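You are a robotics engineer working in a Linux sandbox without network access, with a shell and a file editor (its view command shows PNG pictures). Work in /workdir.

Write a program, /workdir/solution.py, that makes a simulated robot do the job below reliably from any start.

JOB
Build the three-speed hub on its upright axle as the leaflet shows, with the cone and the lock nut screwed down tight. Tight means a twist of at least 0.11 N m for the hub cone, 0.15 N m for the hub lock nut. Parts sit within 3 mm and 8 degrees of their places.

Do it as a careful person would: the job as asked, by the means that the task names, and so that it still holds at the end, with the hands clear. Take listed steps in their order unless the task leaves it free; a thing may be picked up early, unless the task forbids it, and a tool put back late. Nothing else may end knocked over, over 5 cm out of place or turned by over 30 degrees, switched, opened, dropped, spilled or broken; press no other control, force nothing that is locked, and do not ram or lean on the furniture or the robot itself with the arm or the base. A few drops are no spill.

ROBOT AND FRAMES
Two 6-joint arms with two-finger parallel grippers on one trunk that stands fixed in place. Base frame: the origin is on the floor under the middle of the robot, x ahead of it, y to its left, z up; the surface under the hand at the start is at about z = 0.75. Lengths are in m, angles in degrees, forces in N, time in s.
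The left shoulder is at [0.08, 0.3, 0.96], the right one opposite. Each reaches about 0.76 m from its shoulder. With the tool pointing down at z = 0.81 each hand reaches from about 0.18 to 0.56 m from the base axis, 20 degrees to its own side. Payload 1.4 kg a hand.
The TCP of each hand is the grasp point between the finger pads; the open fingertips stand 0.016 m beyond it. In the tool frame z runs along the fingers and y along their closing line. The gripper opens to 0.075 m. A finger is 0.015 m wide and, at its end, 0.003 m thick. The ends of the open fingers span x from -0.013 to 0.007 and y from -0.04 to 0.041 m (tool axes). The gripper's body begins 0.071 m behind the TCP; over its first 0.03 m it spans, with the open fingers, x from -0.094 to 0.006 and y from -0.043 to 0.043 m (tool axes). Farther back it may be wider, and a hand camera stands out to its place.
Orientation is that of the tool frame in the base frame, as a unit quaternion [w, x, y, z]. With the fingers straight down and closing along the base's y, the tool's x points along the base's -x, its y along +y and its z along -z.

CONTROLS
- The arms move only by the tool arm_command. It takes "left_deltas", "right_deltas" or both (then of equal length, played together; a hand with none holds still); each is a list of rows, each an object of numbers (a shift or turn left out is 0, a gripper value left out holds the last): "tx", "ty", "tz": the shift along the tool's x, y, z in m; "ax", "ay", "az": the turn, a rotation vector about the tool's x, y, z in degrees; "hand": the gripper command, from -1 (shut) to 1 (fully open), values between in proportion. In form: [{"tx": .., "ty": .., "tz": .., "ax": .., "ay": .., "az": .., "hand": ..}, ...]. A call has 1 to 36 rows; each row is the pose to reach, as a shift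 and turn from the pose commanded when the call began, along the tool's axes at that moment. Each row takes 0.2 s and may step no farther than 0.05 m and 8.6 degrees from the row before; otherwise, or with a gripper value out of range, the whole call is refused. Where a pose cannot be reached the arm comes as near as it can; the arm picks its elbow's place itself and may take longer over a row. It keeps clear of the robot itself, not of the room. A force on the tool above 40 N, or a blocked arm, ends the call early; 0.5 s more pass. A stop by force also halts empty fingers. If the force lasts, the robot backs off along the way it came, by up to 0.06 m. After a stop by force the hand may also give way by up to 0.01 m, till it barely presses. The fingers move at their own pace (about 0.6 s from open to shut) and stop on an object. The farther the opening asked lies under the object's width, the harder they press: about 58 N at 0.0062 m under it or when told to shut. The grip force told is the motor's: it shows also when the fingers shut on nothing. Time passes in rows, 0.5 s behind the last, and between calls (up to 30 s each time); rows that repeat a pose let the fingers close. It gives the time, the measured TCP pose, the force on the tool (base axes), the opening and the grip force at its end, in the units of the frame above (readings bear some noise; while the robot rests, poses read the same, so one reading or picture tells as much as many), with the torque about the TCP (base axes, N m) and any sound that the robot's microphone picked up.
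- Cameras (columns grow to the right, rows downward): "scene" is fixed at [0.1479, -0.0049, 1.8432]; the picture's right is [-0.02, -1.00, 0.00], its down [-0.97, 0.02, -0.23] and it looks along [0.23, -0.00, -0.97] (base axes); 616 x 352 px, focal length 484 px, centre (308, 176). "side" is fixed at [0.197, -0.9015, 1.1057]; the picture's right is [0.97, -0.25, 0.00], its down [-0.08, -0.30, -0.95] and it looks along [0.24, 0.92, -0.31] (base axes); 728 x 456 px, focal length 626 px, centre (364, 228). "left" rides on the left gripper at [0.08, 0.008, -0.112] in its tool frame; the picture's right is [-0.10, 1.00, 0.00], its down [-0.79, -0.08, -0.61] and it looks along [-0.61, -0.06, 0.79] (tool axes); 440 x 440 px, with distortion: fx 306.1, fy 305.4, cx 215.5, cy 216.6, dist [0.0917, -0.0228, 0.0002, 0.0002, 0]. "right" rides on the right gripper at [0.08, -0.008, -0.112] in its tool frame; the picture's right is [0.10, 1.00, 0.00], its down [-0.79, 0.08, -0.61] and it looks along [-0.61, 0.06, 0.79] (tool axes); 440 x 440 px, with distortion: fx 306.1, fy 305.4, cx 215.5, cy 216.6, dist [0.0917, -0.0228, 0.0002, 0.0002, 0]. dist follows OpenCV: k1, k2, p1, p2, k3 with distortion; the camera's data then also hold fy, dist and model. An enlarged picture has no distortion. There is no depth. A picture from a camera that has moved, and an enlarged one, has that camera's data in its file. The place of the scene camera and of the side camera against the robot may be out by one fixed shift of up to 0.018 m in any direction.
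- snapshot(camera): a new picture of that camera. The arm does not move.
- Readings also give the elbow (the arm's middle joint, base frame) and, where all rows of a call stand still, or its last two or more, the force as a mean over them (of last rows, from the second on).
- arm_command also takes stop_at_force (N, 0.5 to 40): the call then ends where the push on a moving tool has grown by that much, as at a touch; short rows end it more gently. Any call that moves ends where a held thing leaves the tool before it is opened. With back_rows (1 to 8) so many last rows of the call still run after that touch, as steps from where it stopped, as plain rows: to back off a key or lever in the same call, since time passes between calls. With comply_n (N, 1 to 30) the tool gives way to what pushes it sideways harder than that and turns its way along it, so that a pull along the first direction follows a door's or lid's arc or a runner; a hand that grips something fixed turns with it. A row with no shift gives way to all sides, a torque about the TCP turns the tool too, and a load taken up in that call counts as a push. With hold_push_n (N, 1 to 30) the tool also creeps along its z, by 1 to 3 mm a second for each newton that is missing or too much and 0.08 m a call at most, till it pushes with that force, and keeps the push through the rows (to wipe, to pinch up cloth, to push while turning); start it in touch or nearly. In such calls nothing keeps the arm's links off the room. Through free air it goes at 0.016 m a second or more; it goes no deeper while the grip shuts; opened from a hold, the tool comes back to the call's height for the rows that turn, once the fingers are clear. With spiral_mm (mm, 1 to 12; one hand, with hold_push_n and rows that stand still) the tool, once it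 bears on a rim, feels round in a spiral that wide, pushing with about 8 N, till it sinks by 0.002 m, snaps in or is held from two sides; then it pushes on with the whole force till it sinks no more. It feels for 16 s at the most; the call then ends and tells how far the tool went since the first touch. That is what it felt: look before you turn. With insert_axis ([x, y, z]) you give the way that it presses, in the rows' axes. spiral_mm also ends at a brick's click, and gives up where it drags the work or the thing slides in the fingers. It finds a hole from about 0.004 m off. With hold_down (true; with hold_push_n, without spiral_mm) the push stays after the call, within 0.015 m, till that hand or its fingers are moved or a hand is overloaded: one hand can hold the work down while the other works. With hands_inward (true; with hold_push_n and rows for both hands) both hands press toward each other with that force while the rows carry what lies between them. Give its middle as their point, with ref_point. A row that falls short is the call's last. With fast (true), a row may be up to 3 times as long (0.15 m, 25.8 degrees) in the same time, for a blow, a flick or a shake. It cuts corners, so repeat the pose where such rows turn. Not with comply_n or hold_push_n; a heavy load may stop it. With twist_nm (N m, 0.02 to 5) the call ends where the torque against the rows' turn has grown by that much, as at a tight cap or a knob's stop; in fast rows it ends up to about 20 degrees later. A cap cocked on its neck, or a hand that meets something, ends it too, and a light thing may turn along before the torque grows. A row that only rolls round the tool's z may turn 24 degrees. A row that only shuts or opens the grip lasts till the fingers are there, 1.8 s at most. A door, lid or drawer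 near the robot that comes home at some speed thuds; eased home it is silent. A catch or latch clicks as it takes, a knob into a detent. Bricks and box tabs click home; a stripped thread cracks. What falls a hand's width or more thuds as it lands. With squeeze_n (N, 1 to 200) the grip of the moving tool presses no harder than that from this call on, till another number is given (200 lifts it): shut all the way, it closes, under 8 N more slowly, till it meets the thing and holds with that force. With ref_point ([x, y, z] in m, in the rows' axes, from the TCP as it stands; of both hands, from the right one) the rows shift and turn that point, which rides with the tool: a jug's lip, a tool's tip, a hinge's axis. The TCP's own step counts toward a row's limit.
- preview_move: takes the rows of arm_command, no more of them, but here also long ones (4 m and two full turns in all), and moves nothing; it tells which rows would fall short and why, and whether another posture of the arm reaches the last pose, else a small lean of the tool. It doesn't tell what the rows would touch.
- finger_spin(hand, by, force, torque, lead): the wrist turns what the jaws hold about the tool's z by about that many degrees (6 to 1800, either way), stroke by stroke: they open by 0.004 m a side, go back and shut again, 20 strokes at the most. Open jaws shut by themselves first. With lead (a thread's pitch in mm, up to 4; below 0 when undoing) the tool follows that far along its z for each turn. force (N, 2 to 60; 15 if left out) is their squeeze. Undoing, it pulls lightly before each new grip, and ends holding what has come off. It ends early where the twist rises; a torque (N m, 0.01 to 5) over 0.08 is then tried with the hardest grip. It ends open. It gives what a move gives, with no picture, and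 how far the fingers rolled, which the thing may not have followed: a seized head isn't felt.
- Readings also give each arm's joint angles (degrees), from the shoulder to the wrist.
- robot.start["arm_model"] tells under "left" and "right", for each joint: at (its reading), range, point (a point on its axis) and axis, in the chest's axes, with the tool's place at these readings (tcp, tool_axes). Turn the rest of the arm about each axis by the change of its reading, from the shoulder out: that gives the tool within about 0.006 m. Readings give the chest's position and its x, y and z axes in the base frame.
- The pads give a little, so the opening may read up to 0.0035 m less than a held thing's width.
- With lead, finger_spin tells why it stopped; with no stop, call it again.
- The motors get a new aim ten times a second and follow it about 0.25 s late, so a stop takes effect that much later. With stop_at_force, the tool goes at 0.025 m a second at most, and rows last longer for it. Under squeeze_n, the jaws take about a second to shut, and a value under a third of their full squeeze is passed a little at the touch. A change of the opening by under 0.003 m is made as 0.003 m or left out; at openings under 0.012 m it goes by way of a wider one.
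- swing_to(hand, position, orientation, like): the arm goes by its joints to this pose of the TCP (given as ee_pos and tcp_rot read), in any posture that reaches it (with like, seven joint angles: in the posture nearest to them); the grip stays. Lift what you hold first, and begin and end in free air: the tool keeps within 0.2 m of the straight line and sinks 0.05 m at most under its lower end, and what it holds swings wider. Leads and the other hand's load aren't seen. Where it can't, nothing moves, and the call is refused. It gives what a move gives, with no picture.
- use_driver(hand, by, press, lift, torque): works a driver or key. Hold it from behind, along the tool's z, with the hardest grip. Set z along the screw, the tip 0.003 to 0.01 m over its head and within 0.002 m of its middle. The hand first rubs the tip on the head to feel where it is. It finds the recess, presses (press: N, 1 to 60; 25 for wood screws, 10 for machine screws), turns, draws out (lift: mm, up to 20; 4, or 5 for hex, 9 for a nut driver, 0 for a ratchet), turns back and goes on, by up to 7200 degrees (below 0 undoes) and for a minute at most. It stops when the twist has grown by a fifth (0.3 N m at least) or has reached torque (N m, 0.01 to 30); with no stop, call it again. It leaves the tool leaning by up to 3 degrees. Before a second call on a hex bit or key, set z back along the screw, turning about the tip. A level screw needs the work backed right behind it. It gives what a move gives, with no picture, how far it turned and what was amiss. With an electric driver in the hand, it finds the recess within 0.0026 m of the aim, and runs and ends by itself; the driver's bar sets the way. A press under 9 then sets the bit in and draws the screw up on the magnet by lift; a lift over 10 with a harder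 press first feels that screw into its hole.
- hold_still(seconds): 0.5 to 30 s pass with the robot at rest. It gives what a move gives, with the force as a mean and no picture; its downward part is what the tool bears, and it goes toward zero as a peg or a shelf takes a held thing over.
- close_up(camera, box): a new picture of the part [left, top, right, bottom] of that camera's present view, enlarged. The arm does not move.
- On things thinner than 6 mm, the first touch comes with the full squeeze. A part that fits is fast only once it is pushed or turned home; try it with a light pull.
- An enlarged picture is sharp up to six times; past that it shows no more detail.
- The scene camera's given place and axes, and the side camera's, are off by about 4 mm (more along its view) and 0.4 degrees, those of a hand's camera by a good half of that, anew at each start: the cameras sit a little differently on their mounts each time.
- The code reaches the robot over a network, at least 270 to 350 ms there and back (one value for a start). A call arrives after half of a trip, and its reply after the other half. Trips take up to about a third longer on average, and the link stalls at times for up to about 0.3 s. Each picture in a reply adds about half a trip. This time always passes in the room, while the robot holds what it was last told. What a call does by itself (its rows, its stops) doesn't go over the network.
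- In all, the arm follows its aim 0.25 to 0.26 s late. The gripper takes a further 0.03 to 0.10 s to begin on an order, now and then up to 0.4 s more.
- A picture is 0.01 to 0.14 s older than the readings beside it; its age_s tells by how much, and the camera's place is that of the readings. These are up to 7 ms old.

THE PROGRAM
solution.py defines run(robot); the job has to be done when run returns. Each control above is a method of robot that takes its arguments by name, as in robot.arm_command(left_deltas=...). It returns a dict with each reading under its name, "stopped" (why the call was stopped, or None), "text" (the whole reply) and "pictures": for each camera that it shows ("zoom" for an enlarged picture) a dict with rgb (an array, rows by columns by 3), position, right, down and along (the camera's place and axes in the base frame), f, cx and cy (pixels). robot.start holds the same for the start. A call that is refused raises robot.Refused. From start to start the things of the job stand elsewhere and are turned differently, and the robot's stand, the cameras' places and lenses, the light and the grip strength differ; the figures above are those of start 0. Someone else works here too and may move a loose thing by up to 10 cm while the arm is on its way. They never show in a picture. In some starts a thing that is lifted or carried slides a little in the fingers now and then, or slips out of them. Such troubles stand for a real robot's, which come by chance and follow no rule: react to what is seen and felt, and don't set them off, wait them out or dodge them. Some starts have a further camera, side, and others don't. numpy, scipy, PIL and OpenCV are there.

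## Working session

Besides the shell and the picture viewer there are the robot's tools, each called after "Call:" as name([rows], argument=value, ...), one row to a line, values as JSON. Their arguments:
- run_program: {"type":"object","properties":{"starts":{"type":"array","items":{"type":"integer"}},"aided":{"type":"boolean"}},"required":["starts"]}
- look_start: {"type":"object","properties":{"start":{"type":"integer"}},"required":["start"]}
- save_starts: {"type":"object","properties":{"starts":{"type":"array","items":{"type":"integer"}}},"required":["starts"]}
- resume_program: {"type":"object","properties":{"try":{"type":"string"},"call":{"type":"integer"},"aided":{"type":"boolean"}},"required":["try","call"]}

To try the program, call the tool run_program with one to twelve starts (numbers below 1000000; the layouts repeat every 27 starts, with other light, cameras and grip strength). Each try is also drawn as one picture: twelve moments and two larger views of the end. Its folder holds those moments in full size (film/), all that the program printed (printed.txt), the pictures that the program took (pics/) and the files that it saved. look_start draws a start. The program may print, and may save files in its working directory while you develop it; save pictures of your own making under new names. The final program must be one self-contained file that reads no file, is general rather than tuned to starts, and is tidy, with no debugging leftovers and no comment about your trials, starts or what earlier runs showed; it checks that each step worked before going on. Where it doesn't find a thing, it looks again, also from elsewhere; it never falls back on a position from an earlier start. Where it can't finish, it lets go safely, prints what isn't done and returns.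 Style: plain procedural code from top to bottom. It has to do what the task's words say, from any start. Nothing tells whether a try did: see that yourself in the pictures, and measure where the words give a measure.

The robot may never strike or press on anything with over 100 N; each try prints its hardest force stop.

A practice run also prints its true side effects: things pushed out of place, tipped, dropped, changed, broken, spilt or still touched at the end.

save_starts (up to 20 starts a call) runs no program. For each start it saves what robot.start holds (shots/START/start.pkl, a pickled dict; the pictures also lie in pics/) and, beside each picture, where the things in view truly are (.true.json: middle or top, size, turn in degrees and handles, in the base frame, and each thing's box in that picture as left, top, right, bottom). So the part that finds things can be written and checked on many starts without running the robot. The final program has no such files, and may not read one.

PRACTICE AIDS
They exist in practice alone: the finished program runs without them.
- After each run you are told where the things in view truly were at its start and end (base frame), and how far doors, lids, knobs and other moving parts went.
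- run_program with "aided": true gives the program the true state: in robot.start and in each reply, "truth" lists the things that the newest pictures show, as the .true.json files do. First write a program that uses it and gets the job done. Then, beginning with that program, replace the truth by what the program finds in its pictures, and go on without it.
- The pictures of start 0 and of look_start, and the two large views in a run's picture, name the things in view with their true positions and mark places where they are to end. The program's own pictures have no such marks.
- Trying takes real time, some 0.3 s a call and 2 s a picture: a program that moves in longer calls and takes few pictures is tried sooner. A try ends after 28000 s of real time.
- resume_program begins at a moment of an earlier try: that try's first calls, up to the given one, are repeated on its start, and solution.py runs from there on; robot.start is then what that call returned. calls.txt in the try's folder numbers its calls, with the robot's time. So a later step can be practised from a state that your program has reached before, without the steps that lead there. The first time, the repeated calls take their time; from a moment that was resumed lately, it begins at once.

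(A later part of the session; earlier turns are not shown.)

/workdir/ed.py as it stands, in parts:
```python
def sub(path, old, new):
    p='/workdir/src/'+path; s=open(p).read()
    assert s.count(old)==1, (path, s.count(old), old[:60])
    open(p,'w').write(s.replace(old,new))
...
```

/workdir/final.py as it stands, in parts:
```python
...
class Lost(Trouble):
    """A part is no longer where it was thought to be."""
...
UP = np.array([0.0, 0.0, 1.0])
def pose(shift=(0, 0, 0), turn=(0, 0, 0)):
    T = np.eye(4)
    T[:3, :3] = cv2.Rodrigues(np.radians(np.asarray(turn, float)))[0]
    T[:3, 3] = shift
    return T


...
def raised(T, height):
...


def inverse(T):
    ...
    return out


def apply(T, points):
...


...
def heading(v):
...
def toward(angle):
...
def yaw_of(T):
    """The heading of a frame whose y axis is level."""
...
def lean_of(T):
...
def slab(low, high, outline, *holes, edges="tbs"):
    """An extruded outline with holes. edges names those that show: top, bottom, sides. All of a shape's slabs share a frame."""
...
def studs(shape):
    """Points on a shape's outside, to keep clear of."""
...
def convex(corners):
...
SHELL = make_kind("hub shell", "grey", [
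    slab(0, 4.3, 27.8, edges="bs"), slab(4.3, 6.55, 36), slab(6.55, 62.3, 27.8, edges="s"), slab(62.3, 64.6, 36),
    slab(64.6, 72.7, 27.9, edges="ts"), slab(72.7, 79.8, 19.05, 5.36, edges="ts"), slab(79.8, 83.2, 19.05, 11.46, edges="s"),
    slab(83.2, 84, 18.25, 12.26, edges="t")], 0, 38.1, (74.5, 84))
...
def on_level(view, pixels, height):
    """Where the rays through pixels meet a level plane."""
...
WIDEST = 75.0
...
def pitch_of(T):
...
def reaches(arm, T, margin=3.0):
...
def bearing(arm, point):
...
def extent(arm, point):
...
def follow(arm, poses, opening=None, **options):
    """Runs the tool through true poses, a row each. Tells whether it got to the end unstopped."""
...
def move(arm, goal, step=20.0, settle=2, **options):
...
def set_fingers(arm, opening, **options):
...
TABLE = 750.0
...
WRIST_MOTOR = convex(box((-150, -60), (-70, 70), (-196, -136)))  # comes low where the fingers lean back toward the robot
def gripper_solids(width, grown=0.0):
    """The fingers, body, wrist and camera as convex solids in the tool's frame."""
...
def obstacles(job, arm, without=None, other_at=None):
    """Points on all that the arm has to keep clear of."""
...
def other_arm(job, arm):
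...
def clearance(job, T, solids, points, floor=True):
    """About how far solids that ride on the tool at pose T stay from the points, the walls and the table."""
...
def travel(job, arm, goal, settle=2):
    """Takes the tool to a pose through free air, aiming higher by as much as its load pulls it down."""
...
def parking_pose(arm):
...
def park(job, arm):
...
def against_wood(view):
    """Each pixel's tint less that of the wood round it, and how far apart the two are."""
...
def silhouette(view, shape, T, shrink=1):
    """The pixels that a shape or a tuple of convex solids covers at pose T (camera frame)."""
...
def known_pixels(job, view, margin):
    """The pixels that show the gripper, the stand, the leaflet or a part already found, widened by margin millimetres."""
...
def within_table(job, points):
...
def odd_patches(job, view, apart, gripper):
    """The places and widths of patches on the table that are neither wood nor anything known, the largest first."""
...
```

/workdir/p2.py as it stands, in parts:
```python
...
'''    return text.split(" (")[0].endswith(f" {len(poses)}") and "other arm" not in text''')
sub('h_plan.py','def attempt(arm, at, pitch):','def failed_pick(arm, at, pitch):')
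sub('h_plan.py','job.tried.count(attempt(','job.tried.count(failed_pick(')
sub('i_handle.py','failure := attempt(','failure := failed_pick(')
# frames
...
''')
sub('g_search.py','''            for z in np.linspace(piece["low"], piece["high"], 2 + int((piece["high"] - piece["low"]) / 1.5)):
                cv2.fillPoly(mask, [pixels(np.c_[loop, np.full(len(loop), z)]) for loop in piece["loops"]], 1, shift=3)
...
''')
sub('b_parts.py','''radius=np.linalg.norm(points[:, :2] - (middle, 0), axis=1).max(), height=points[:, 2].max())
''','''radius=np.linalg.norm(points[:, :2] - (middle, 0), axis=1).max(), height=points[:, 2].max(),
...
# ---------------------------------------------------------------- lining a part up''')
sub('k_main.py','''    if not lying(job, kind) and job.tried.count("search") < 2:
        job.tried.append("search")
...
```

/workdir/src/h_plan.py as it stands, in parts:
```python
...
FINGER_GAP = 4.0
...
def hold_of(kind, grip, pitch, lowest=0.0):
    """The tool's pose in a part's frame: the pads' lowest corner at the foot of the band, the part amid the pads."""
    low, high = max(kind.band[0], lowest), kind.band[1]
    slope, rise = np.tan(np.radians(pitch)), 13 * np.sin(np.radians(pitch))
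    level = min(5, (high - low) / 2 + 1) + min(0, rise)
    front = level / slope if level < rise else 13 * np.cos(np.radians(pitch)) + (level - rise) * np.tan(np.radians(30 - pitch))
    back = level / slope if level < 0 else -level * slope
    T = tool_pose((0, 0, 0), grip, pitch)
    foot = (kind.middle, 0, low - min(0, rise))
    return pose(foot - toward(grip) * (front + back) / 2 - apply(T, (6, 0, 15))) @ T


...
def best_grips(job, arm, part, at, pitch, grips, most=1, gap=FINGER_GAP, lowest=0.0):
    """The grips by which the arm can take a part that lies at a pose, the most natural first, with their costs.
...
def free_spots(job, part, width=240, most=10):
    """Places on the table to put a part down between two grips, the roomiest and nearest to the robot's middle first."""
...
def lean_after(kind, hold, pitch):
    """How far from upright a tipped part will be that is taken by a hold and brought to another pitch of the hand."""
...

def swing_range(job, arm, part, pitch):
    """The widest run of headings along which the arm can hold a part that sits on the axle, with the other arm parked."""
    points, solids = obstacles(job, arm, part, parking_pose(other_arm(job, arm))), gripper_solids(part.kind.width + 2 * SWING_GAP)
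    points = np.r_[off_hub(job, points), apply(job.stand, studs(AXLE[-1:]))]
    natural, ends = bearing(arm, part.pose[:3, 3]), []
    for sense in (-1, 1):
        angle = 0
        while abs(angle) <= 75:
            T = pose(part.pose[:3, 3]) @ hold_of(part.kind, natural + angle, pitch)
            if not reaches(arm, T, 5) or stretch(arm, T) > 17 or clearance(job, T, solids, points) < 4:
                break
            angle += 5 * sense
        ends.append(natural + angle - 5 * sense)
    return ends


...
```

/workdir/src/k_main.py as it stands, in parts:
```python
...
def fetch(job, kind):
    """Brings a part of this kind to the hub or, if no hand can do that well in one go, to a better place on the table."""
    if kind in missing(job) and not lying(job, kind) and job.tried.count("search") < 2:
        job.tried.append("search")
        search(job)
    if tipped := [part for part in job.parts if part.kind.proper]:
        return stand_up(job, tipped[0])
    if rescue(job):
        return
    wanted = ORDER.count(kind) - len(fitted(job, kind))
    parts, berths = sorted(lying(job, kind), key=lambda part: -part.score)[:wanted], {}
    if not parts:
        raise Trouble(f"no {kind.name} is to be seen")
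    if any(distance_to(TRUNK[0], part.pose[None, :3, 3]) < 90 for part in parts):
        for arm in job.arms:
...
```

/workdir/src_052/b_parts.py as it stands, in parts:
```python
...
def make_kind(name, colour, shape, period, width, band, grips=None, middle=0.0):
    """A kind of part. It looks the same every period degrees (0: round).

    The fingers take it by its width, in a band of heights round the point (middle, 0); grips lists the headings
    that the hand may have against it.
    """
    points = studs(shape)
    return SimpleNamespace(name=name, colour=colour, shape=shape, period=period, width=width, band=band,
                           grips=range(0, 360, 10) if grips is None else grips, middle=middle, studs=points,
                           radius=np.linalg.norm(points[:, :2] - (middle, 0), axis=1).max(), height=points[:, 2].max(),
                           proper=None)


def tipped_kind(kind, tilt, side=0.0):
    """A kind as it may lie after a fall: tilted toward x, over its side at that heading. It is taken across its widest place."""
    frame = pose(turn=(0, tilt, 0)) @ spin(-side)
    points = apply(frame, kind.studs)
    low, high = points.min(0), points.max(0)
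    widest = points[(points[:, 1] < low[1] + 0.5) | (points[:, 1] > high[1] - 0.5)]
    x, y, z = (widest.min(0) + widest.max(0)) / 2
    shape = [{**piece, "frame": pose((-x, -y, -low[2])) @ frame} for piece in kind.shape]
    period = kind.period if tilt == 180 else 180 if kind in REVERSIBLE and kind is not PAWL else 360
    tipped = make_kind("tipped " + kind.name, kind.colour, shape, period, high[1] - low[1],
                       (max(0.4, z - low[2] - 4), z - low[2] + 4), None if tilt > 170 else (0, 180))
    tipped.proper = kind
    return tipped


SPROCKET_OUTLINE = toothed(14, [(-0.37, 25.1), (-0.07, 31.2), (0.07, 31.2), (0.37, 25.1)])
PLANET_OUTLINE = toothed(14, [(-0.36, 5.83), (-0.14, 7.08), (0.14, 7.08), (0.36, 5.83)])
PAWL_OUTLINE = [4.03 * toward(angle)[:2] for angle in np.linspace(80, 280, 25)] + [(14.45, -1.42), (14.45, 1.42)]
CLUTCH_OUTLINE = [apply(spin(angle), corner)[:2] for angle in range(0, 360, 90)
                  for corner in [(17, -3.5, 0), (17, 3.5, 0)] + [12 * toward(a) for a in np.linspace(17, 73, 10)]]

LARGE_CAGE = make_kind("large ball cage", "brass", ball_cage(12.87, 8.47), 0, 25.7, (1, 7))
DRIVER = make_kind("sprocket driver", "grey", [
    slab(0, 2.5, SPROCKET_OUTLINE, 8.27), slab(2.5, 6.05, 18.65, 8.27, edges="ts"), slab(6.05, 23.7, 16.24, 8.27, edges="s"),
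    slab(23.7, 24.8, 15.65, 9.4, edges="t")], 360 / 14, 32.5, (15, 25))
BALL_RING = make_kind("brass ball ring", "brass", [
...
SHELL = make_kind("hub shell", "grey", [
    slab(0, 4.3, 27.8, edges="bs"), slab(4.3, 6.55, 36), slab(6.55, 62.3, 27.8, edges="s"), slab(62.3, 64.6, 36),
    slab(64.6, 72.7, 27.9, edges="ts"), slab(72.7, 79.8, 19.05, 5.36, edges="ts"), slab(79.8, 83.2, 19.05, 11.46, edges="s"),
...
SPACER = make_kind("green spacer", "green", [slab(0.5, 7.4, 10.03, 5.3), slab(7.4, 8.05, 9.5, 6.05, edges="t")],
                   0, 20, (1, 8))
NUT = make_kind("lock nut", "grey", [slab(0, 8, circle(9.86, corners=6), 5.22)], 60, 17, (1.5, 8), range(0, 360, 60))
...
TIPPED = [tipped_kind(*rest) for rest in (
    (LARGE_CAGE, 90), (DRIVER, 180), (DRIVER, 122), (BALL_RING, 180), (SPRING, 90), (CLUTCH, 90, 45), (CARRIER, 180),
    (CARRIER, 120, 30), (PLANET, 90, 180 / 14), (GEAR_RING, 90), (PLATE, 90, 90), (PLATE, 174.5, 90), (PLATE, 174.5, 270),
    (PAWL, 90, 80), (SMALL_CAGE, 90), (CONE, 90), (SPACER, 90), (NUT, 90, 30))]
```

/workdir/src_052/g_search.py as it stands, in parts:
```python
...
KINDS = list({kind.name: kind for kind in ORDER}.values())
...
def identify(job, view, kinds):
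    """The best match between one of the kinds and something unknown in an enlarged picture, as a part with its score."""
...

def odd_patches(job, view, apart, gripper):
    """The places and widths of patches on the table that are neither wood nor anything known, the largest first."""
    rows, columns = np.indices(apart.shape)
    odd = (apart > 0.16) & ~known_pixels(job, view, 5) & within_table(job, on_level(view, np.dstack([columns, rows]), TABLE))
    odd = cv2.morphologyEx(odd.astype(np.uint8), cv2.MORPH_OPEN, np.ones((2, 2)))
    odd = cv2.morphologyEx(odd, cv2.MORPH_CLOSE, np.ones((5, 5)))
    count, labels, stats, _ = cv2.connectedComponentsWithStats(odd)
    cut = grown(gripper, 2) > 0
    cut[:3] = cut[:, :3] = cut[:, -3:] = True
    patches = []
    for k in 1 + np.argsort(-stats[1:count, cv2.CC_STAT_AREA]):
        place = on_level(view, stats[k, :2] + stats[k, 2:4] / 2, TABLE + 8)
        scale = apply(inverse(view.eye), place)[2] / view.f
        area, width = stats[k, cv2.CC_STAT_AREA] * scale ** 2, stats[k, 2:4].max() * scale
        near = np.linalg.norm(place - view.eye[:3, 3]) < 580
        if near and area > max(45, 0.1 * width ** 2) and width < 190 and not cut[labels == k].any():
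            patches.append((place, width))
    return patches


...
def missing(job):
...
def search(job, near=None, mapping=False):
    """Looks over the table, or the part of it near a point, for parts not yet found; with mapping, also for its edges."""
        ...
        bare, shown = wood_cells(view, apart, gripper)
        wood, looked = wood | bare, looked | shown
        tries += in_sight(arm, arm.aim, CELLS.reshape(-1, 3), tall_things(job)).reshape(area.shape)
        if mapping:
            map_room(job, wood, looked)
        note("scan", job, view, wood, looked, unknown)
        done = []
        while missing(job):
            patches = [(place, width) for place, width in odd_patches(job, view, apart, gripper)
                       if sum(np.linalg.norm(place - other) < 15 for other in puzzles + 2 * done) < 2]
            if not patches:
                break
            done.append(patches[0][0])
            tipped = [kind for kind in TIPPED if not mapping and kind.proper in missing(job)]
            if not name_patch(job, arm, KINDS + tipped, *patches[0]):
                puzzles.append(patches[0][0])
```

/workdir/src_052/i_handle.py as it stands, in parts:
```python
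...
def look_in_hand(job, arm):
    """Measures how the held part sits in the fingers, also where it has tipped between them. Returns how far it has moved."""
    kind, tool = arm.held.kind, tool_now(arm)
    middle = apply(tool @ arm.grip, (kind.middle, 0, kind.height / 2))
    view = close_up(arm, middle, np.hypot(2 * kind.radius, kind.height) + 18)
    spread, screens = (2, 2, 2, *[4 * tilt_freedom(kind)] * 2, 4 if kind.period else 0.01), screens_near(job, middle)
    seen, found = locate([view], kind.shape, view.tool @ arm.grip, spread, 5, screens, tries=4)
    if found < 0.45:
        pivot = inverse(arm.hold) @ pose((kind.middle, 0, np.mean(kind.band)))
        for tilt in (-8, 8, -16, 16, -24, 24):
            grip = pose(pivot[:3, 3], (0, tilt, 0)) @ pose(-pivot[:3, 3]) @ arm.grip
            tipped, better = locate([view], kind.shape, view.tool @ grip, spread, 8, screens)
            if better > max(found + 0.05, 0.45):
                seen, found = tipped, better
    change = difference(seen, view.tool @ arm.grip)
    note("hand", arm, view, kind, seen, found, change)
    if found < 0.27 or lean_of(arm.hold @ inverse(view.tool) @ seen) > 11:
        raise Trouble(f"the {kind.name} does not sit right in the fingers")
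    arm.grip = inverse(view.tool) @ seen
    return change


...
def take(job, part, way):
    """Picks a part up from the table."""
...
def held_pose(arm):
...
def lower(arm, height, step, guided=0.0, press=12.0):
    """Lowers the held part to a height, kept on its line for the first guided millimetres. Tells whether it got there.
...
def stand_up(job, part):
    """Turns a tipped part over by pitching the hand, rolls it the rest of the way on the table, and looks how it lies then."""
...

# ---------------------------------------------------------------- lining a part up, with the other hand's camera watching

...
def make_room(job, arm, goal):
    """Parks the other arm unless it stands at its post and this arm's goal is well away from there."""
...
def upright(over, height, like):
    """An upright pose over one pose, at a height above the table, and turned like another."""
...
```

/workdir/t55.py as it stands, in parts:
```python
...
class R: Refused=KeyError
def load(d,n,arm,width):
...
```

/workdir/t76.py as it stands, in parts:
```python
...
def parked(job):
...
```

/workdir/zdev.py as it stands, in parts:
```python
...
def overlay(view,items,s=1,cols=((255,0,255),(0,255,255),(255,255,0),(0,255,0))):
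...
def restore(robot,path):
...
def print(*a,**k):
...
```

View /workdir/m.png

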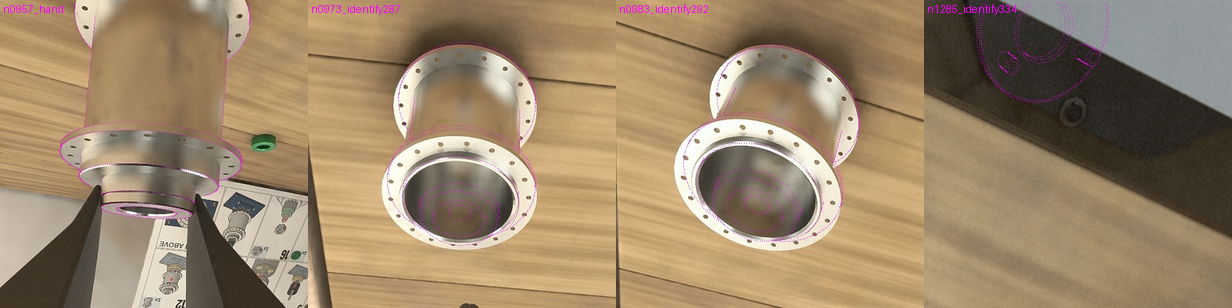

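```bash
cd /workdir && python3 mont.py m.png 2 0.55 runs/053_start463/n1278_scan.jpg runs/053_start463/n1280_scan.jpg runs/053_start463/n1282_scan.jpg runs/053_start463/n1289_scan.jpg; cat t55.py | head -40; sed -n 1,80p src/a_geom.py | grep -n "def \|\"\"\"" | head -50
```

```text
import sys,glob,re,json
exec(open('solution.py').read())
import builtins; print=builtins.print
class R: Refused=KeyError
def load(d,n,arm,width):
    calls=[int(l.split()[0]) for l in open(d+'/calls.txt') if 'close_up' in l or 'snapshot' in l]
    fs=sorted((f for f in os.listdir(d+'/pics') if f.endswith('png') and not f.startswith('000')),key=lambda f:int(f.split('_')[0]))
    f=d+'/pics/'+fs[calls.index(n)]
    j=json.load(open(f[:-3]+'json')); j['rgb']=cv2.imread(f)[...,::-1].copy()
    arm.width=width; return placed(arm,j)
def dataset(kind,runs):
    out=[]
    for d in runs:
        try: job=restore(R(),d+'/cp_0.pkl')
        except Exception: continue
        L=open(d+'/log.txt').read().split('\n')
        ks=[k for k,l in enumerate(L) if f'WAY {kind.name}' in l]
        if not ks: continue
        w=L[ks[0]].split(kind.name)[1].split(); arm=[a for a in job.arms if a.side==w[0]][0]
        looks,hands=[],[]
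        for l in L[ks[0]+1:]:
            if 'Trouble' in l or 'CHECK' in l or ' measure ' in l: break
            if ' look ' in l: looks.append(int(l.split()[0]))
            if ' hand ' in l: hands.append(int(l.split()[0]))
        if len(hands)<2: continue
        part=[p for p in job.parts if p.kind is kind][0]
        out.append(dict(d=d,pose=part.pose,looks=[load(d,n,arm,kind.width+8) for n in (looks[0],looks[-1])],hands=[load(d,n,arm,kind.width-1) for n in hands[:2]]))
    return out
def test(D,shape,show=None,sp=(2,2,2,4,4,.01)):
    rows=[]; ims=[]
    for e in D:
        T1,f1=locate([e['looks'][0]],shape,e['pose'],(15,15,1,.3,.3,.01),15); T1=pose(T1[:3,3])
        T2,f2=locate([e['looks'][1]],shape,T1,(3,3,1,.3,.3,.01),3); T2=pose(T2[:3,3])
        g=inverse(e['looks'][1].tool)@T2; Ts=[T1,T2]; ch=[]
        for v in e['hands']:
            S,f=locate([v],shape,v.tool@g,sp,5); ch.append(difference(S,v.tool@g)); g=inverse(v.tool)@S; Ts.append(S)
        y=spin(-yaw_of(e['looks'][1].tool))[:3,:3]; y2=spin(-yaw_of(e['hands'][1].tool))[:3,:3]
        rows.append(np.r_[y@(T2-T1)[:3,3],y@ch[0][:3],(y@ch[0][3:])[:2],y2@ch[1][:3],(y2@ch[1][3:])[:2],T2[2,3]-750,f1,f2,f])
        if show: ims+=[overlay(v,[(shape,inverse(v.eye)@T,[v.hand])]) for v,T in zip(e['looks']+e['hands'],Ts)]
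    if show: cv2.imwrite(show,np.vstack([np.hstack([cv2.resize(i,(380,380)) for i in ims[k:k+4]]) for k in range(0,16,4)])[...,::-1])
1:"""Builds the three-speed hub on its axle with two arms.
6:"""
20:    """A step did not work out."""
24:    """A part is no longer where it was thought to be."""
26:    def __init__(self, part, how):
36:def pose(shift=(0, 0, 0), turn=(0, 0, 0)):
43:def spin(angle):
47:def raised(T, height):
51:def inverse(T):
58:def apply(T, points):
62:def turn_of(T):
66:def nudged(T, change):
67:    """T shifted by change[:3] and turned by change[3:6] about its own origin, both in the outer axes."""
73:def difference(A, B):
74:    """The change that nudges B into A."""
78:def unit(v):
```

View /workdir/m.png

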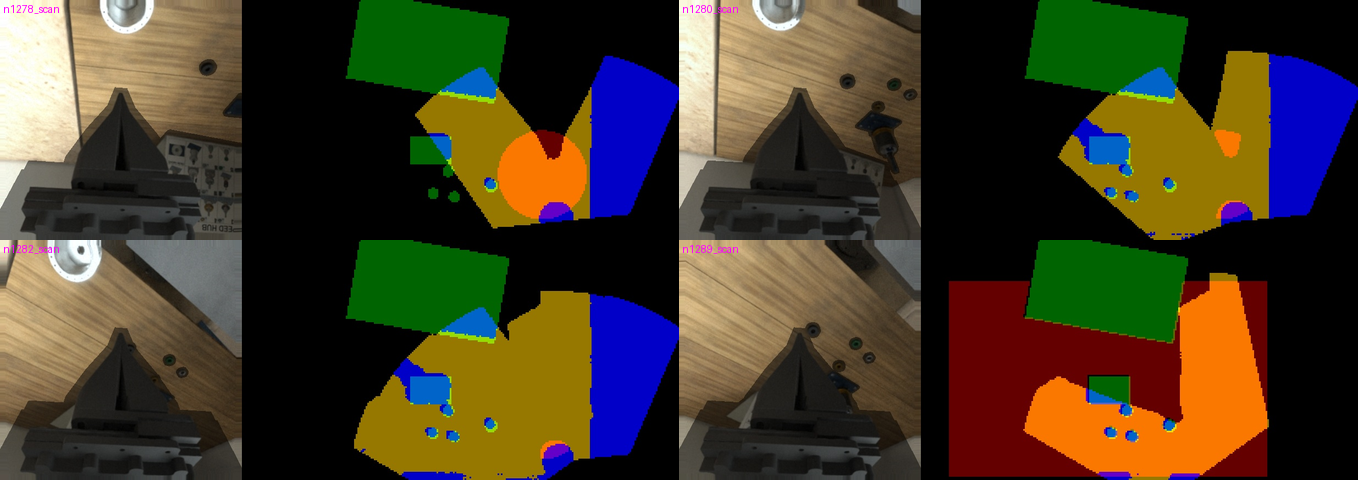

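```bash
cd /workdir && . ./sh.sh; show 053_start463 1300 1425 150 | grep "scan right\|identify" | sed 's/\[170.*\])\]//' | head -50; sed -n 80,223p src/a_geom.py
```

```text
1300 1831 scan right [399. -209. 1001.] 12  3716
1302 1834 scan right [232. -300. 999.] 0  1663
1310 1847 scan right [529. -300. 1003.] 24  970
1312 1851 scan right [225. -256. 1000.] 0  821
1324 1872 scan right [228. -344. 1000.] 0  616
1331 1882 identify lock nut 0.09 | sliding clutch 0.07 |
1332 1882 identify lock nut 0.11 | hub cone 0.08 |
1336 1891 scan right [233. -301. 1001.] 0  605
1348 1912 scan right [227. -345. 1001.] 0  559
1358 1927 scan right [341. -226. 999.] 0  13707
1366 1940 scan right [210. -216. 1000.] 0  5110
1368 1944 scan right [455. -195. 1000.] 24  2667
1376 1957 scan right [227. -342. 1000.] 0  1025
1386 1973 scan right [232. -300. 999.] 0  773
1398 1993 scan right [227. -257. 1000.] 0  668
1399 1993 identify pawl plate 0.11 | hub cone 0.10 |
1401 1999 scan right [205. -51. 999.] 0  660
1403 2004 scan right [209. -385. 1000.] 0  598
1404 2004 identify lock nut 0.11 | hub cone 0.08 |
1412 2019 scan right [231. -302. 1000.] 0  587
1417 2024 identify lock nut 0.13 | pawl plate 0.08 |


def heading(v):
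    return np.degrees(np.arctan2(v[1], v[0]))


def toward(angle):
    return np.array([np.cos(np.radians(angle)), np.sin(np.radians(angle)), 0.0])


def wrap(angle, period=360.0):
    return (angle + period / 2) % period - period / 2


def yaw_of(T):
    """The heading of a frame whose y axis is level."""
    return wrap(heading(T[:3, 1]) - 90)


def lean_of(T):
    return np.degrees(np.arccos(np.clip(T[2, 2], -1, 1)))


# ---------------------------------------------------------------- shapes: stacks of extruded outlines

def circle(radius, at=(0, 0), corners=64):
    angle = np.arange(corners) * 2 * np.pi / corners
    return np.c_[np.cos(angle), np.sin(angle)] * radius + at[:2]


def oblong(half_x, half_y, at=(0, 0)):
    return np.array([(1, 1), (-1, 1), (-1, -1), (1, -1)]) * (half_x, half_y) + np.asarray(at[:2], float)


def toothed(count, profile):
    """An outline that repeats a profile of (share of one pitch, radius) count times."""
    return np.array([toward((k + share) * 360 / count)[:2] * radius for k in range(count) for share, radius in profile])


def slab(low, high, outline, *holes, edges="tbs"):
    """An extruded outline with holes. edges names those that show: top, bottom, sides. All of a shape's slabs share a frame."""
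    loops = [circle(loop) if np.isscalar(loop) else np.asarray(loop, float) for loop in (outline,) + holes]
    middle = (loops[0].max(0) + loops[0].min(0)) / 2
    reach = np.linalg.norm(loops[0] - middle, axis=1).max() + 0.3
    solid = np.zeros((int(reach * 20) + 1,) * 2, np.uint8)
    cv2.fillPoly(solid, [np.round((loop - middle + reach) * 10).astype(np.int32) for loop in loops], 1)
    solid = cv2.erode(solid, np.ones((5, 5)), borderValue=0)
    return dict(low=low, high=high, loops=loops, edges=edges, middle=middle, reach=reach, solid=solid, frame=np.eye(4))


def along_loop(loop, spacing):
    """Evenly spaced points on a closed outline, with their directions."""
    side = np.roll(loop, -1, 0) - loop
    run = np.r_[0, np.cumsum(np.linalg.norm(side, axis=1))]
    count = max(8, int(run[-1] / spacing))
    at = (np.arange(count) + 0.5) * run[-1] / count
    k = np.searchsorted(run, at) - 1
    return loop[k] + unit(side[k]) * (at - run[k])[:, None], unit(side[k])


def studs(shape):
    """Points on a shape's outside, to keep clear of."""
    points = []
    for piece in shape:
        levels = np.linspace(piece["high"], piece["low"], 1 + int(np.ceil((piece["high"] - piece["low"] - 1.2) / 5)))
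        points += [(x, y, z) for x, y in along_loop(piece["loops"][0], 3)[0] for z in levels]
    return apply(shape[0]["frame"], points)


def edge_points(shape, eye, spacing):
    """Points along a shape's edges and contours as seen from eye, with their directions."""
    points, directions, frame = [np.zeros((0, 3))], [np.zeros((0, 3))], shape[0]["frame"]
    eye = apply(inverse(frame), eye)
    for piece in shape:
        for loop in piece["loops"]:
            flat, ahead = along_loop(loop, spacing)
            side = unit(np.roll(loop, -1, 0) - loop)
            for mark, z in (("b", piece["low"]), ("t", piece["high"])):
                if mark in piece["edges"]:
                    points.append(np.c_[flat, np.full(len(flat), z)])
                    directions.append(np.c_[ahead, np.zeros(len(flat))])
            if "s" in piece["edges"]:
                facing = side[:, 1] * (eye[0] - loop[:, 0]) > side[:, 0] * (eye[1] - loop[:, 1])
                sharp = (side * np.roll(side, 1, 0)).sum(1) < 0.75
                count = max(1, int((piece["high"] - piece["low"]) / spacing))
                z = piece["low"] + (np.arange(count) + 0.5) * (piece["high"] - piece["low"]) / count
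                for corner in loop[(facing != np.roll(facing, 1)) | sharp]:
                    points.append(np.c_[np.tile(corner, (count, 1)), z])
                    directions.append(np.tile(UP, (count, 1)))
    return apply(frame, np.concatenate(points)), np.concatenate(directions) @ frame[:3, :3].T


def hidden(shape, points, eye):
    """Which points have some of the shape between them and the eye (all in the shape's frame)."""
    out, back = np.zeros(len(points), bool), inverse(shape[0]["frame"])
    points, eye = apply(back, points), apply(back, eye)
    ray = eye - points
    rise = np.where(np.abs(ray[:, 2]) < 1e-6, 1e-6, ray[:, 2])
    level = np.maximum((ray[:, :2] ** 2).sum(1), 1e-9)
    for piece in shape:
        ends = (np.array([[piece["low"] + 0.1], [piece["high"] - 0.1]]) - points[:, 2]) / rise
        off = points[:, :2] - piece["middle"]
        nearest = -(off * ray[:, :2]).sum(1) / level
        half = np.sqrt(np.maximum(nearest ** 2 - ((off ** 2).sum(1) - piece["reach"] ** 2) / level, 0))
        first = np.maximum(np.maximum(ends.min(0), nearest - half), 0)
        last = np.minimum(np.minimum(ends.max(0), nearest + half), 1)
        k = np.nonzero((last > first) & ~out)[0]
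        if len(k):
            t = first[k, None] + (last - first)[k, None] * np.linspace(0.01, 0.99, 40)
            cell = (off[k, None] + t[..., None] * ray[k, None, :2] + piece["reach"]) * 10 + 0.5
            cell = np.clip(cell.astype(int), 0, len(piece["solid"]) - 1)
            out[k] = piece["solid"][cell[..., 1], cell[..., 0]].any(1)
    return out



# ---------------------------------------------------------------- convex solids

def convex(corners):
    corners = np.asarray(corners, float)
    return SimpleNamespace(corners=corners, planes=np.unique(ConvexHull(corners).equations.round(6), axis=0))


def box(xs, ys, zs):
    return np.array([(x, y, z) for x in xs for y in ys for z in zs], float)


def prism(radius, low, high):
    return np.array([(x, y, z) for x, y in circle(radius * 1.035, corners=12) for z in (low, high)])


def distance_to(solid, points):
    """A lower bound for each point's distance from a convex solid; negative inside."""
    return (solid.planes[:, :3] @ points.T + solid.planes[:, 3:]).max(0)


def behind(solid, points, eye):
    """Which points have the convex solid between them and the eye."""
    height = solid.planes[:, :3] @ points.T + solid.planes[:, 3:]
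    rate = solid.planes[:, :3] @ eye[:, None] + solid.planes[:, 3:] - height
    crossing = -height / np.where(np.abs(rate) < 1e-9, 1e-9, rate)
    enter = np.where(rate < 0, crossing, 0).max(0).clip(0)
    leave = np.where(rate >= 0, crossing, 1).min(0)
    return enter < leave
```

```bash
cd /workdir && cat > t88.py <<'EOF'
exec(open('t76.py').read().split("if __name__")[0])
d='runs/053_start463'; job=restore(R(),d+'/cp_13.pkl'); job.parts=[p for p in job.parts if p.kind is not SHELL]; arm=job.arms[0]; ims=[]
for n in (1302,1312,1324,1358):
    view=load(d,n,arm,0); apart=against_wood(view)[1]; gripper=silhouette(view, gripper_solids(0, 2.5)[:-1], inverse(arm.mount)) > 0
    print(n,[(p.round(),round(w)) for p,w in odd_patches(job,view,apart,gripper)])
    rows, columns = np.indices(apart.shape)
    odd = (apart > 0.16) & ~known_pixels(job, view, 5) & within_table(job, on_level(view, np.dstack([columns, rows]), TABLE))
    im=view.rgb.copy(); im[odd]=im[odd]//2+np.array([120,0,120],np.uint8); ims.append(im[:260])
cv2.imwrite('m.png',np.vstack([np.hstack(ims[:2]),np.hstack(ims[2:])])[...,::-1])
EOF
python3 t88.py
```

```text
1302 []
1312 []
1324 []
1358 []
```

View /workdir/m.png

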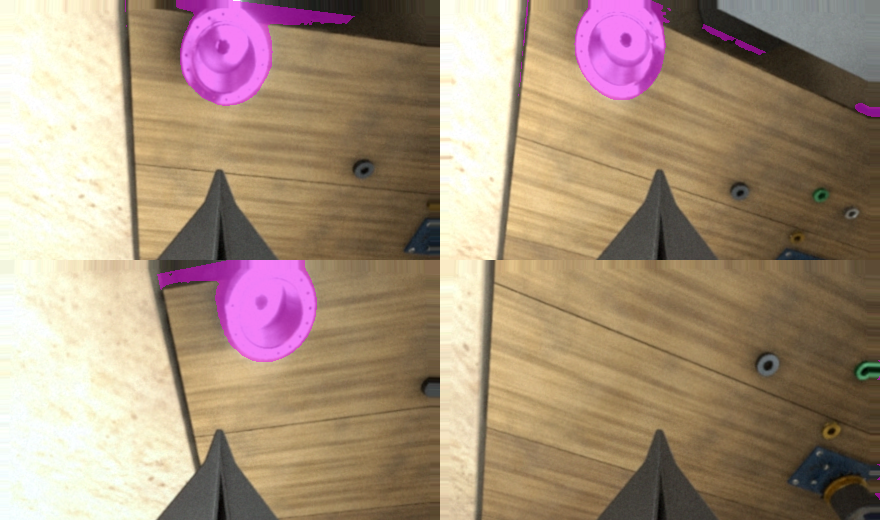

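```bash
cd /workdir && rm -rf src_053 && cp -r src src_053 && python3 - <<'EOF'
from ed import *
sub('b_parts.py',"""                           proper=None)
""","""                           grasp=middle, proper=None)
""")
sub('b_parts.py',"""    tipped.proper = kind
    return tipped
""","""    tipped.proper = kind
    return tipped


def tipped_shell(tilt, turn, level, width, depth):
    \"\"\"The shell as it may lie after a fall, and the turn that brings it to its next rest on the way to upright.

    Its flanges are too wide for the fingers, so they take the end at that level of its axis, reaching depth past it.
    \"\"\"
    tipped = tipped_kind(SHELL, tilt)
    tipped.grasp, _, z = apply(tipped.shape[0]["frame"], (0, 0, level))
    tipped.turn, tipped.width, tipped.band = turn, width, (z - depth, z - depth + 8)
    return tipped
""")
sub('b_parts.py',"""    slab(0, 4.3, 27.8, edges="bs"), slab(4.3, 6.55, 36), slab(6.55, 62.3, 27.8, edges="s"), slab(62.3, 64.6, 36),""",
"""    slab(0, 4.3, 27.8, 25, edges="bs"), slab(4.3, 6.55, 36), slab(6.55, 62.3, 27.8, edges="s"), slab(62.3, 64.6, 36),""")
sub('b_parts.py',"""(SPACER, 90), (NUT, 90, 30))]""","""(SPACER, 90), (NUT, 90, 30))]
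TIPPED += [tipped_shell(180, 80, 0, 55.6, 4), tipped_shell(131, 41, -2.8, 55.6, 4), tipped_shell(90, 80, 83, 38.1, 10)]""")
sub('h_plan.py',"foot = (kind.middle, 0, low - min(0, rise))","foot = (kind.grasp, 0, low - min(0, rise))")
sub('i_handle.py',"pivot = inverse(arm.hold) @ pose((kind.middle, 0, np.mean(kind.band)))","pivot = inverse(arm.hold) @ pose((kind.grasp, 0, np.mean(kind.band)))")
sub('h_plan.py',"""def swing_range(""","""def tilting(kind, hold, T, turn):
    \"\"\"The tool's poses for tilting a part from pose T over its rim, which stays on the table. The pitch grows by turn.\"\"\"
    poses, step = [T @ hold], -turn / 12 * toward(yaw_of(T @ hold) + 90)
    for _ in range(12):
        foot = min(apply(T, kind.studs), key=lambda point: point[2])
        T = pose(foot, step) @ pose(-foot) @ T
        T = raised(T, TABLE - apply(T, kind.studs)[:, 2].min())
        poses.append(T @ hold)
    return poses


def choose_tilting(job, part):
    \"\"\"How to take the tipped shell, by how much to tilt it, and the pose on the table from which that can be done.\"\"\"
    kind, ways = part.kind, []
    for gap, arm, pitch, turn in product((FINGER_GAP, 2), job.arms, (-35, -30, -25, 0, 10, 45, 50), (kind.turn, -kind.turn)):
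        for cost, grip in best_grips(job, arm, part, part.pose, pitch, kind.grips, 2, gap) if -35 <= pitch + turn <= 55 else ():
            hold = hold_of(kind, grip, pitch)
            if lean_after(kind, hold, pitch + turn) < lean_after(kind, hold, pitch) - 30:
                ways.append(SimpleNamespace(cost=cost - gap + (turn < 0) + job.tried.count((arm.side, pitch)), arm=arm,
                                            pitch=pitch, grip=grip, gap=gap, lowest=0.0, turn=turn))
    for way in sorted(ways, key=lambda way: way.cost)[:10]:
        arm, hold = way.arm, hold_of(kind, way.grip, way.pitch)
        solids = (*gripper_solids(WIDEST), WRIST_MOTOR, convex(apply(inverse(hold), kind.studs[::9])))
        points = obstacles(job, arm, part, parking_pose(other_arm(job, arm)))
        for spot in sorted(free_spots(job, part, 380, 40), key=lambda spot: abs(extent(arm, spot) - 320 - 0.5 * way.turn)):
            way.at = pose((*spot, TABLE), (0, 0, bearing(arm, spot) - way.grip))
            poses = tilting(kind, hold, way.at, way.turn)[::4]
            if 0 < arm.outward * spot[1] < 290 and all(clearance(job, T, solids, points, floor=False) > 20 for T in poses):
                if all(reaches(arm, T) and reaches(arm, raised(T, 45)) for T in poses):
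                    return way
    raise Lost(part, "lies where no hand can stand it up")


def swing_range(""")
sub('i_handle.py',"""# ---------------------------------------------------------------- lining a part up""","""def tilt_up(job, part):
    \"\"\"Tilts the tipped shell toward upright, with the table bearing its weight, and looks how it lies then.\"\"\"
    way = choose_tilting(job, part)
    arm = way.arm
    note("TURNOVER", part.kind.name, arm.side, way.pitch, way.grip, way.gap, way.turn, way.at[:2, 3])
    take(job, part, way)
    make_room(job, arm, way.at @ arm.hold)
    travel(job, arm, raised(way.at, 20) @ arm.hold)
    lower(arm, -2, 6, press=7)
    follow(arm, [raised(T, -2) for T in tilting(part.kind, arm.hold, way.at, way.turn) for _ in range(2)])
    note("peek", arm)
    part.pose, arm.held = held_pose(arm), None
    set_fingers(arm, WIDEST)
    move(arm, raised(arm.aim, 10) @ pose(-50 * UP), step=8, settle=0)
    park(job, arm)
    job.parts = [other for other in job.parts if other is not part]
    search(job, apply(part.pose, part.kind.height / 2 * UP))


# ---------------------------------------------------------------- lining a part up""")
sub('k_main.py',"""        return stand_up(job, tipped[0])""","""        return tilt_up(job, tipped[0]) if tipped[0].kind.proper is SHELL else stand_up(job, tipped[0])""")
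sub('g_search.py','''def odd_patches(job, view, apart, gripper):
    """The places and widths of patches on the table that are neither wood nor anything known, the largest first."""''','''def odd_patches(job, view, apart, gripper, bulky):
    """The places and widths of patches on the table that are neither wood nor anything known, the largest first.

    One that is not seen whole counts only if its area is over bulky.
    """''')
sub('g_search.py',"and width < 190 and not cut[labels == k].any():","and width < 190 and (area > bulky or not cut[labels == k].any()):")
sub('g_search.py',"""            patches = [(place, width) for place, width in odd_patches(job, view, apart, gripper)
""","""            bulky = 3000 if SHELL in missing(job) and not mapping else np.inf
            patches = [(place, width) for place, width in odd_patches(job, view, apart, gripper, bulky)
""")
EOF
./mk.sh zdev.py x8.py; cat > t89.py <<'EOF'
exec(open('t76.py').read().split("if __name__")[0])
for k in TIPPED[-3:]: print(k.name,k.period,round(k.width,1),np.round(k.band,1),round(k.radius,1),round(k.height,1),round(k.grasp,1))
def note(tag,*a):
    if tag=='identify':
        view,parts=a; IM.append(overlay(view,[(p.kind.shape,inverse(view.eye)@p.pose,[]) for p in parts[:1]])); print('   ',['%s %.0f %.2f |'%(p.kind.name,lean_of(p.kind.shape[0]['frame']),p.score) for p in parts[:4]])
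IM=[]
job=restore(R(),'runs/052_start437/cp_13.pkl'); job.tried=[]; parked(job)
job.parts=[p for p in job.parts if p.kind is not SHELL]
for n in (973,983,1011,1022):
    t=time.time(); part=identify(job,load('runs/052_start437',n,job.arms[0],0),KINDS+TIPPED[-3:]); print(round(time.time()-t,1),part.pose[:2,3],heading(part.pose[:,0]))
job.parts.append(part)
def show(job,part):
    t=time.time()
    try:
        w=choose_tilting(job,part); P=tilting(part.kind,hold_of(part.kind,w.grip,w.pitch),w.at,w.turn)
        print(w.arm.side,w.pitch,w.grip,w.gap,w.turn,round(w.cost,1),w.at[:2,3],P[0][:3,3].round(),P[-1][:3,3].round(),round(pitch_of(P[-1])),round(time.time()-t,1))
    except Trouble as e: print(e, round(time.time()-t,1))
show(job,part)
for xy in ((205,-305),(220,-305),(300,-100),(600,-250),(650,-100)):
    part.pose=pose((*xy,750)); print(xy,end=' '); show(job,part)
for k in TIPPED[-2:]:
  for yaw in range(0,360,45):
    part.kind=k; part.pose=pose((400,-250,750),(0,0,yaw)); print(round(k.turn),yaw,end=' '); show(job,part)
cv2.imwrite('m.png',cv2.resize(np.hstack(IM),None,fx=.7,fy=.7,interpolation=cv2.INTER_AREA)[...,::-1])
EOF
python3 t89.py
```

```text
tipped hub shell 0 55.6 [80. 88.] 36.7 84.0 -0.7
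tipped hub shell 360 55.6 [67.3 75.3] 48.9 93.8 -28.6
tipped hub shell 360 38.1 [25.9 33.9] 52.8 71.9 48.6
    ['tipped hub shell 180 0.59 |', 'hub shell 0 0.31 |', 'tipped hub shell 90 0.21 |', 'tipped hub shell 131 0.20 |']
4.2 [ 422.73 -302.14] 0.0007621487560467254
    ['tipped hub shell 180 0.61 |', 'hub shell 0 0.32 |', 'tipped hub shell 131 0.21 |', 'tipped hub shell 131 0.18 |']
3.8 [ 422.88 -300.43] 0.00020358921879990078
    ['tipped hub shell 180 0.59 |', 'hub shell 0 0.31 |', 'tipped hub shell 131 0.22 |', 'tipped hub shell 131 0.21 |']
3.7 [ 421.74 -300.54] -0.0005933537227405416
    ['tipped hub shell 180 0.63 |', 'hub shell 0 0.33 |', 'tipped hub shell 131 0.19 |', 'tipped hub shell 131 0.19 |']
4.7 [ 422.39 -301.71] 9.208552353372437e-05
the tipped hub shell lies where no hand can stand it up 2.1
(205, -305) the tipped hub shell lies where no hand can stand it up 1.9
(220, -305) the tipped hub shell lies where no hand can stand it up 1.9
(300, -100) the tipped hub shell lies where no hand can stand it up 2.4
(600, -250) the tipped hub shell lies where no hand can stand it up 2.4
(650, -100) the tipped hub shell lies where no hand can stand it up 2.5
41 0 right 0 0 4.0 41 -3.8 [ 480.   -283.78] [ 449. -285.  832.] [ 403. -287.  793.] 41 0.1
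41 45 right 0 0 4.0 41 -3.1 [ 480.   -283.78] [ 449. -285.  832.] [ 403. -287.  793.] 41 0.3
41 90 right 0 0 4.0 41 -2.0 [ 480.   -283.78] [ 449. -285.  832.] [ 403. -287.  793.] 41 0.7
41 135 right 50 180 4.0 -41 -1.7 [ 480.   -283.78] [ 502. -283.  832.] [ 550. -281.  798.] 9 0.5
41 180 right 50 180 4.0 -41 -2.8 [ 480.   -283.78] [ 502. -283.  832.] [ 550. -281.  798.] 9 0.5
41 225 right 50 180 4.0 -41 -2.1 [ 480.   -283.78] [ 502. -283.  832.] [ 550. -281.  798.] 9 0.5
41 270 right 0 0 4.0 41 -1.5 [ 480.   -283.78] [ 449. -285.  832.] [ 403. -287.  793.] 41 0.7
41 315 right 0 0 4.0 41 -2.7 [ 480.   -283.78] [ 449. -285.  832.] [ 403. -287.  793.] 41 0.6
80 0 the tipped hub shell lies where no hand can stand it up 0.1
80 45 the tipped hub shell lies where no hand can stand it up 0.0
80 90 the tipped hub shell lies where no hand can stand it up 1.0
80 135 the tipped hub shell lies where no hand can stand it up 0.7
80 180 the tipped hub shell lies where no hand can stand it up 0.7
80 225 the tipped hub shell lies where no hand can stand it up 0.7
80 270 the tipped hub shell lies where no hand can stand it up 1.3
80 315 the tipped hub shell lies where no hand can stand it up 0.3
```

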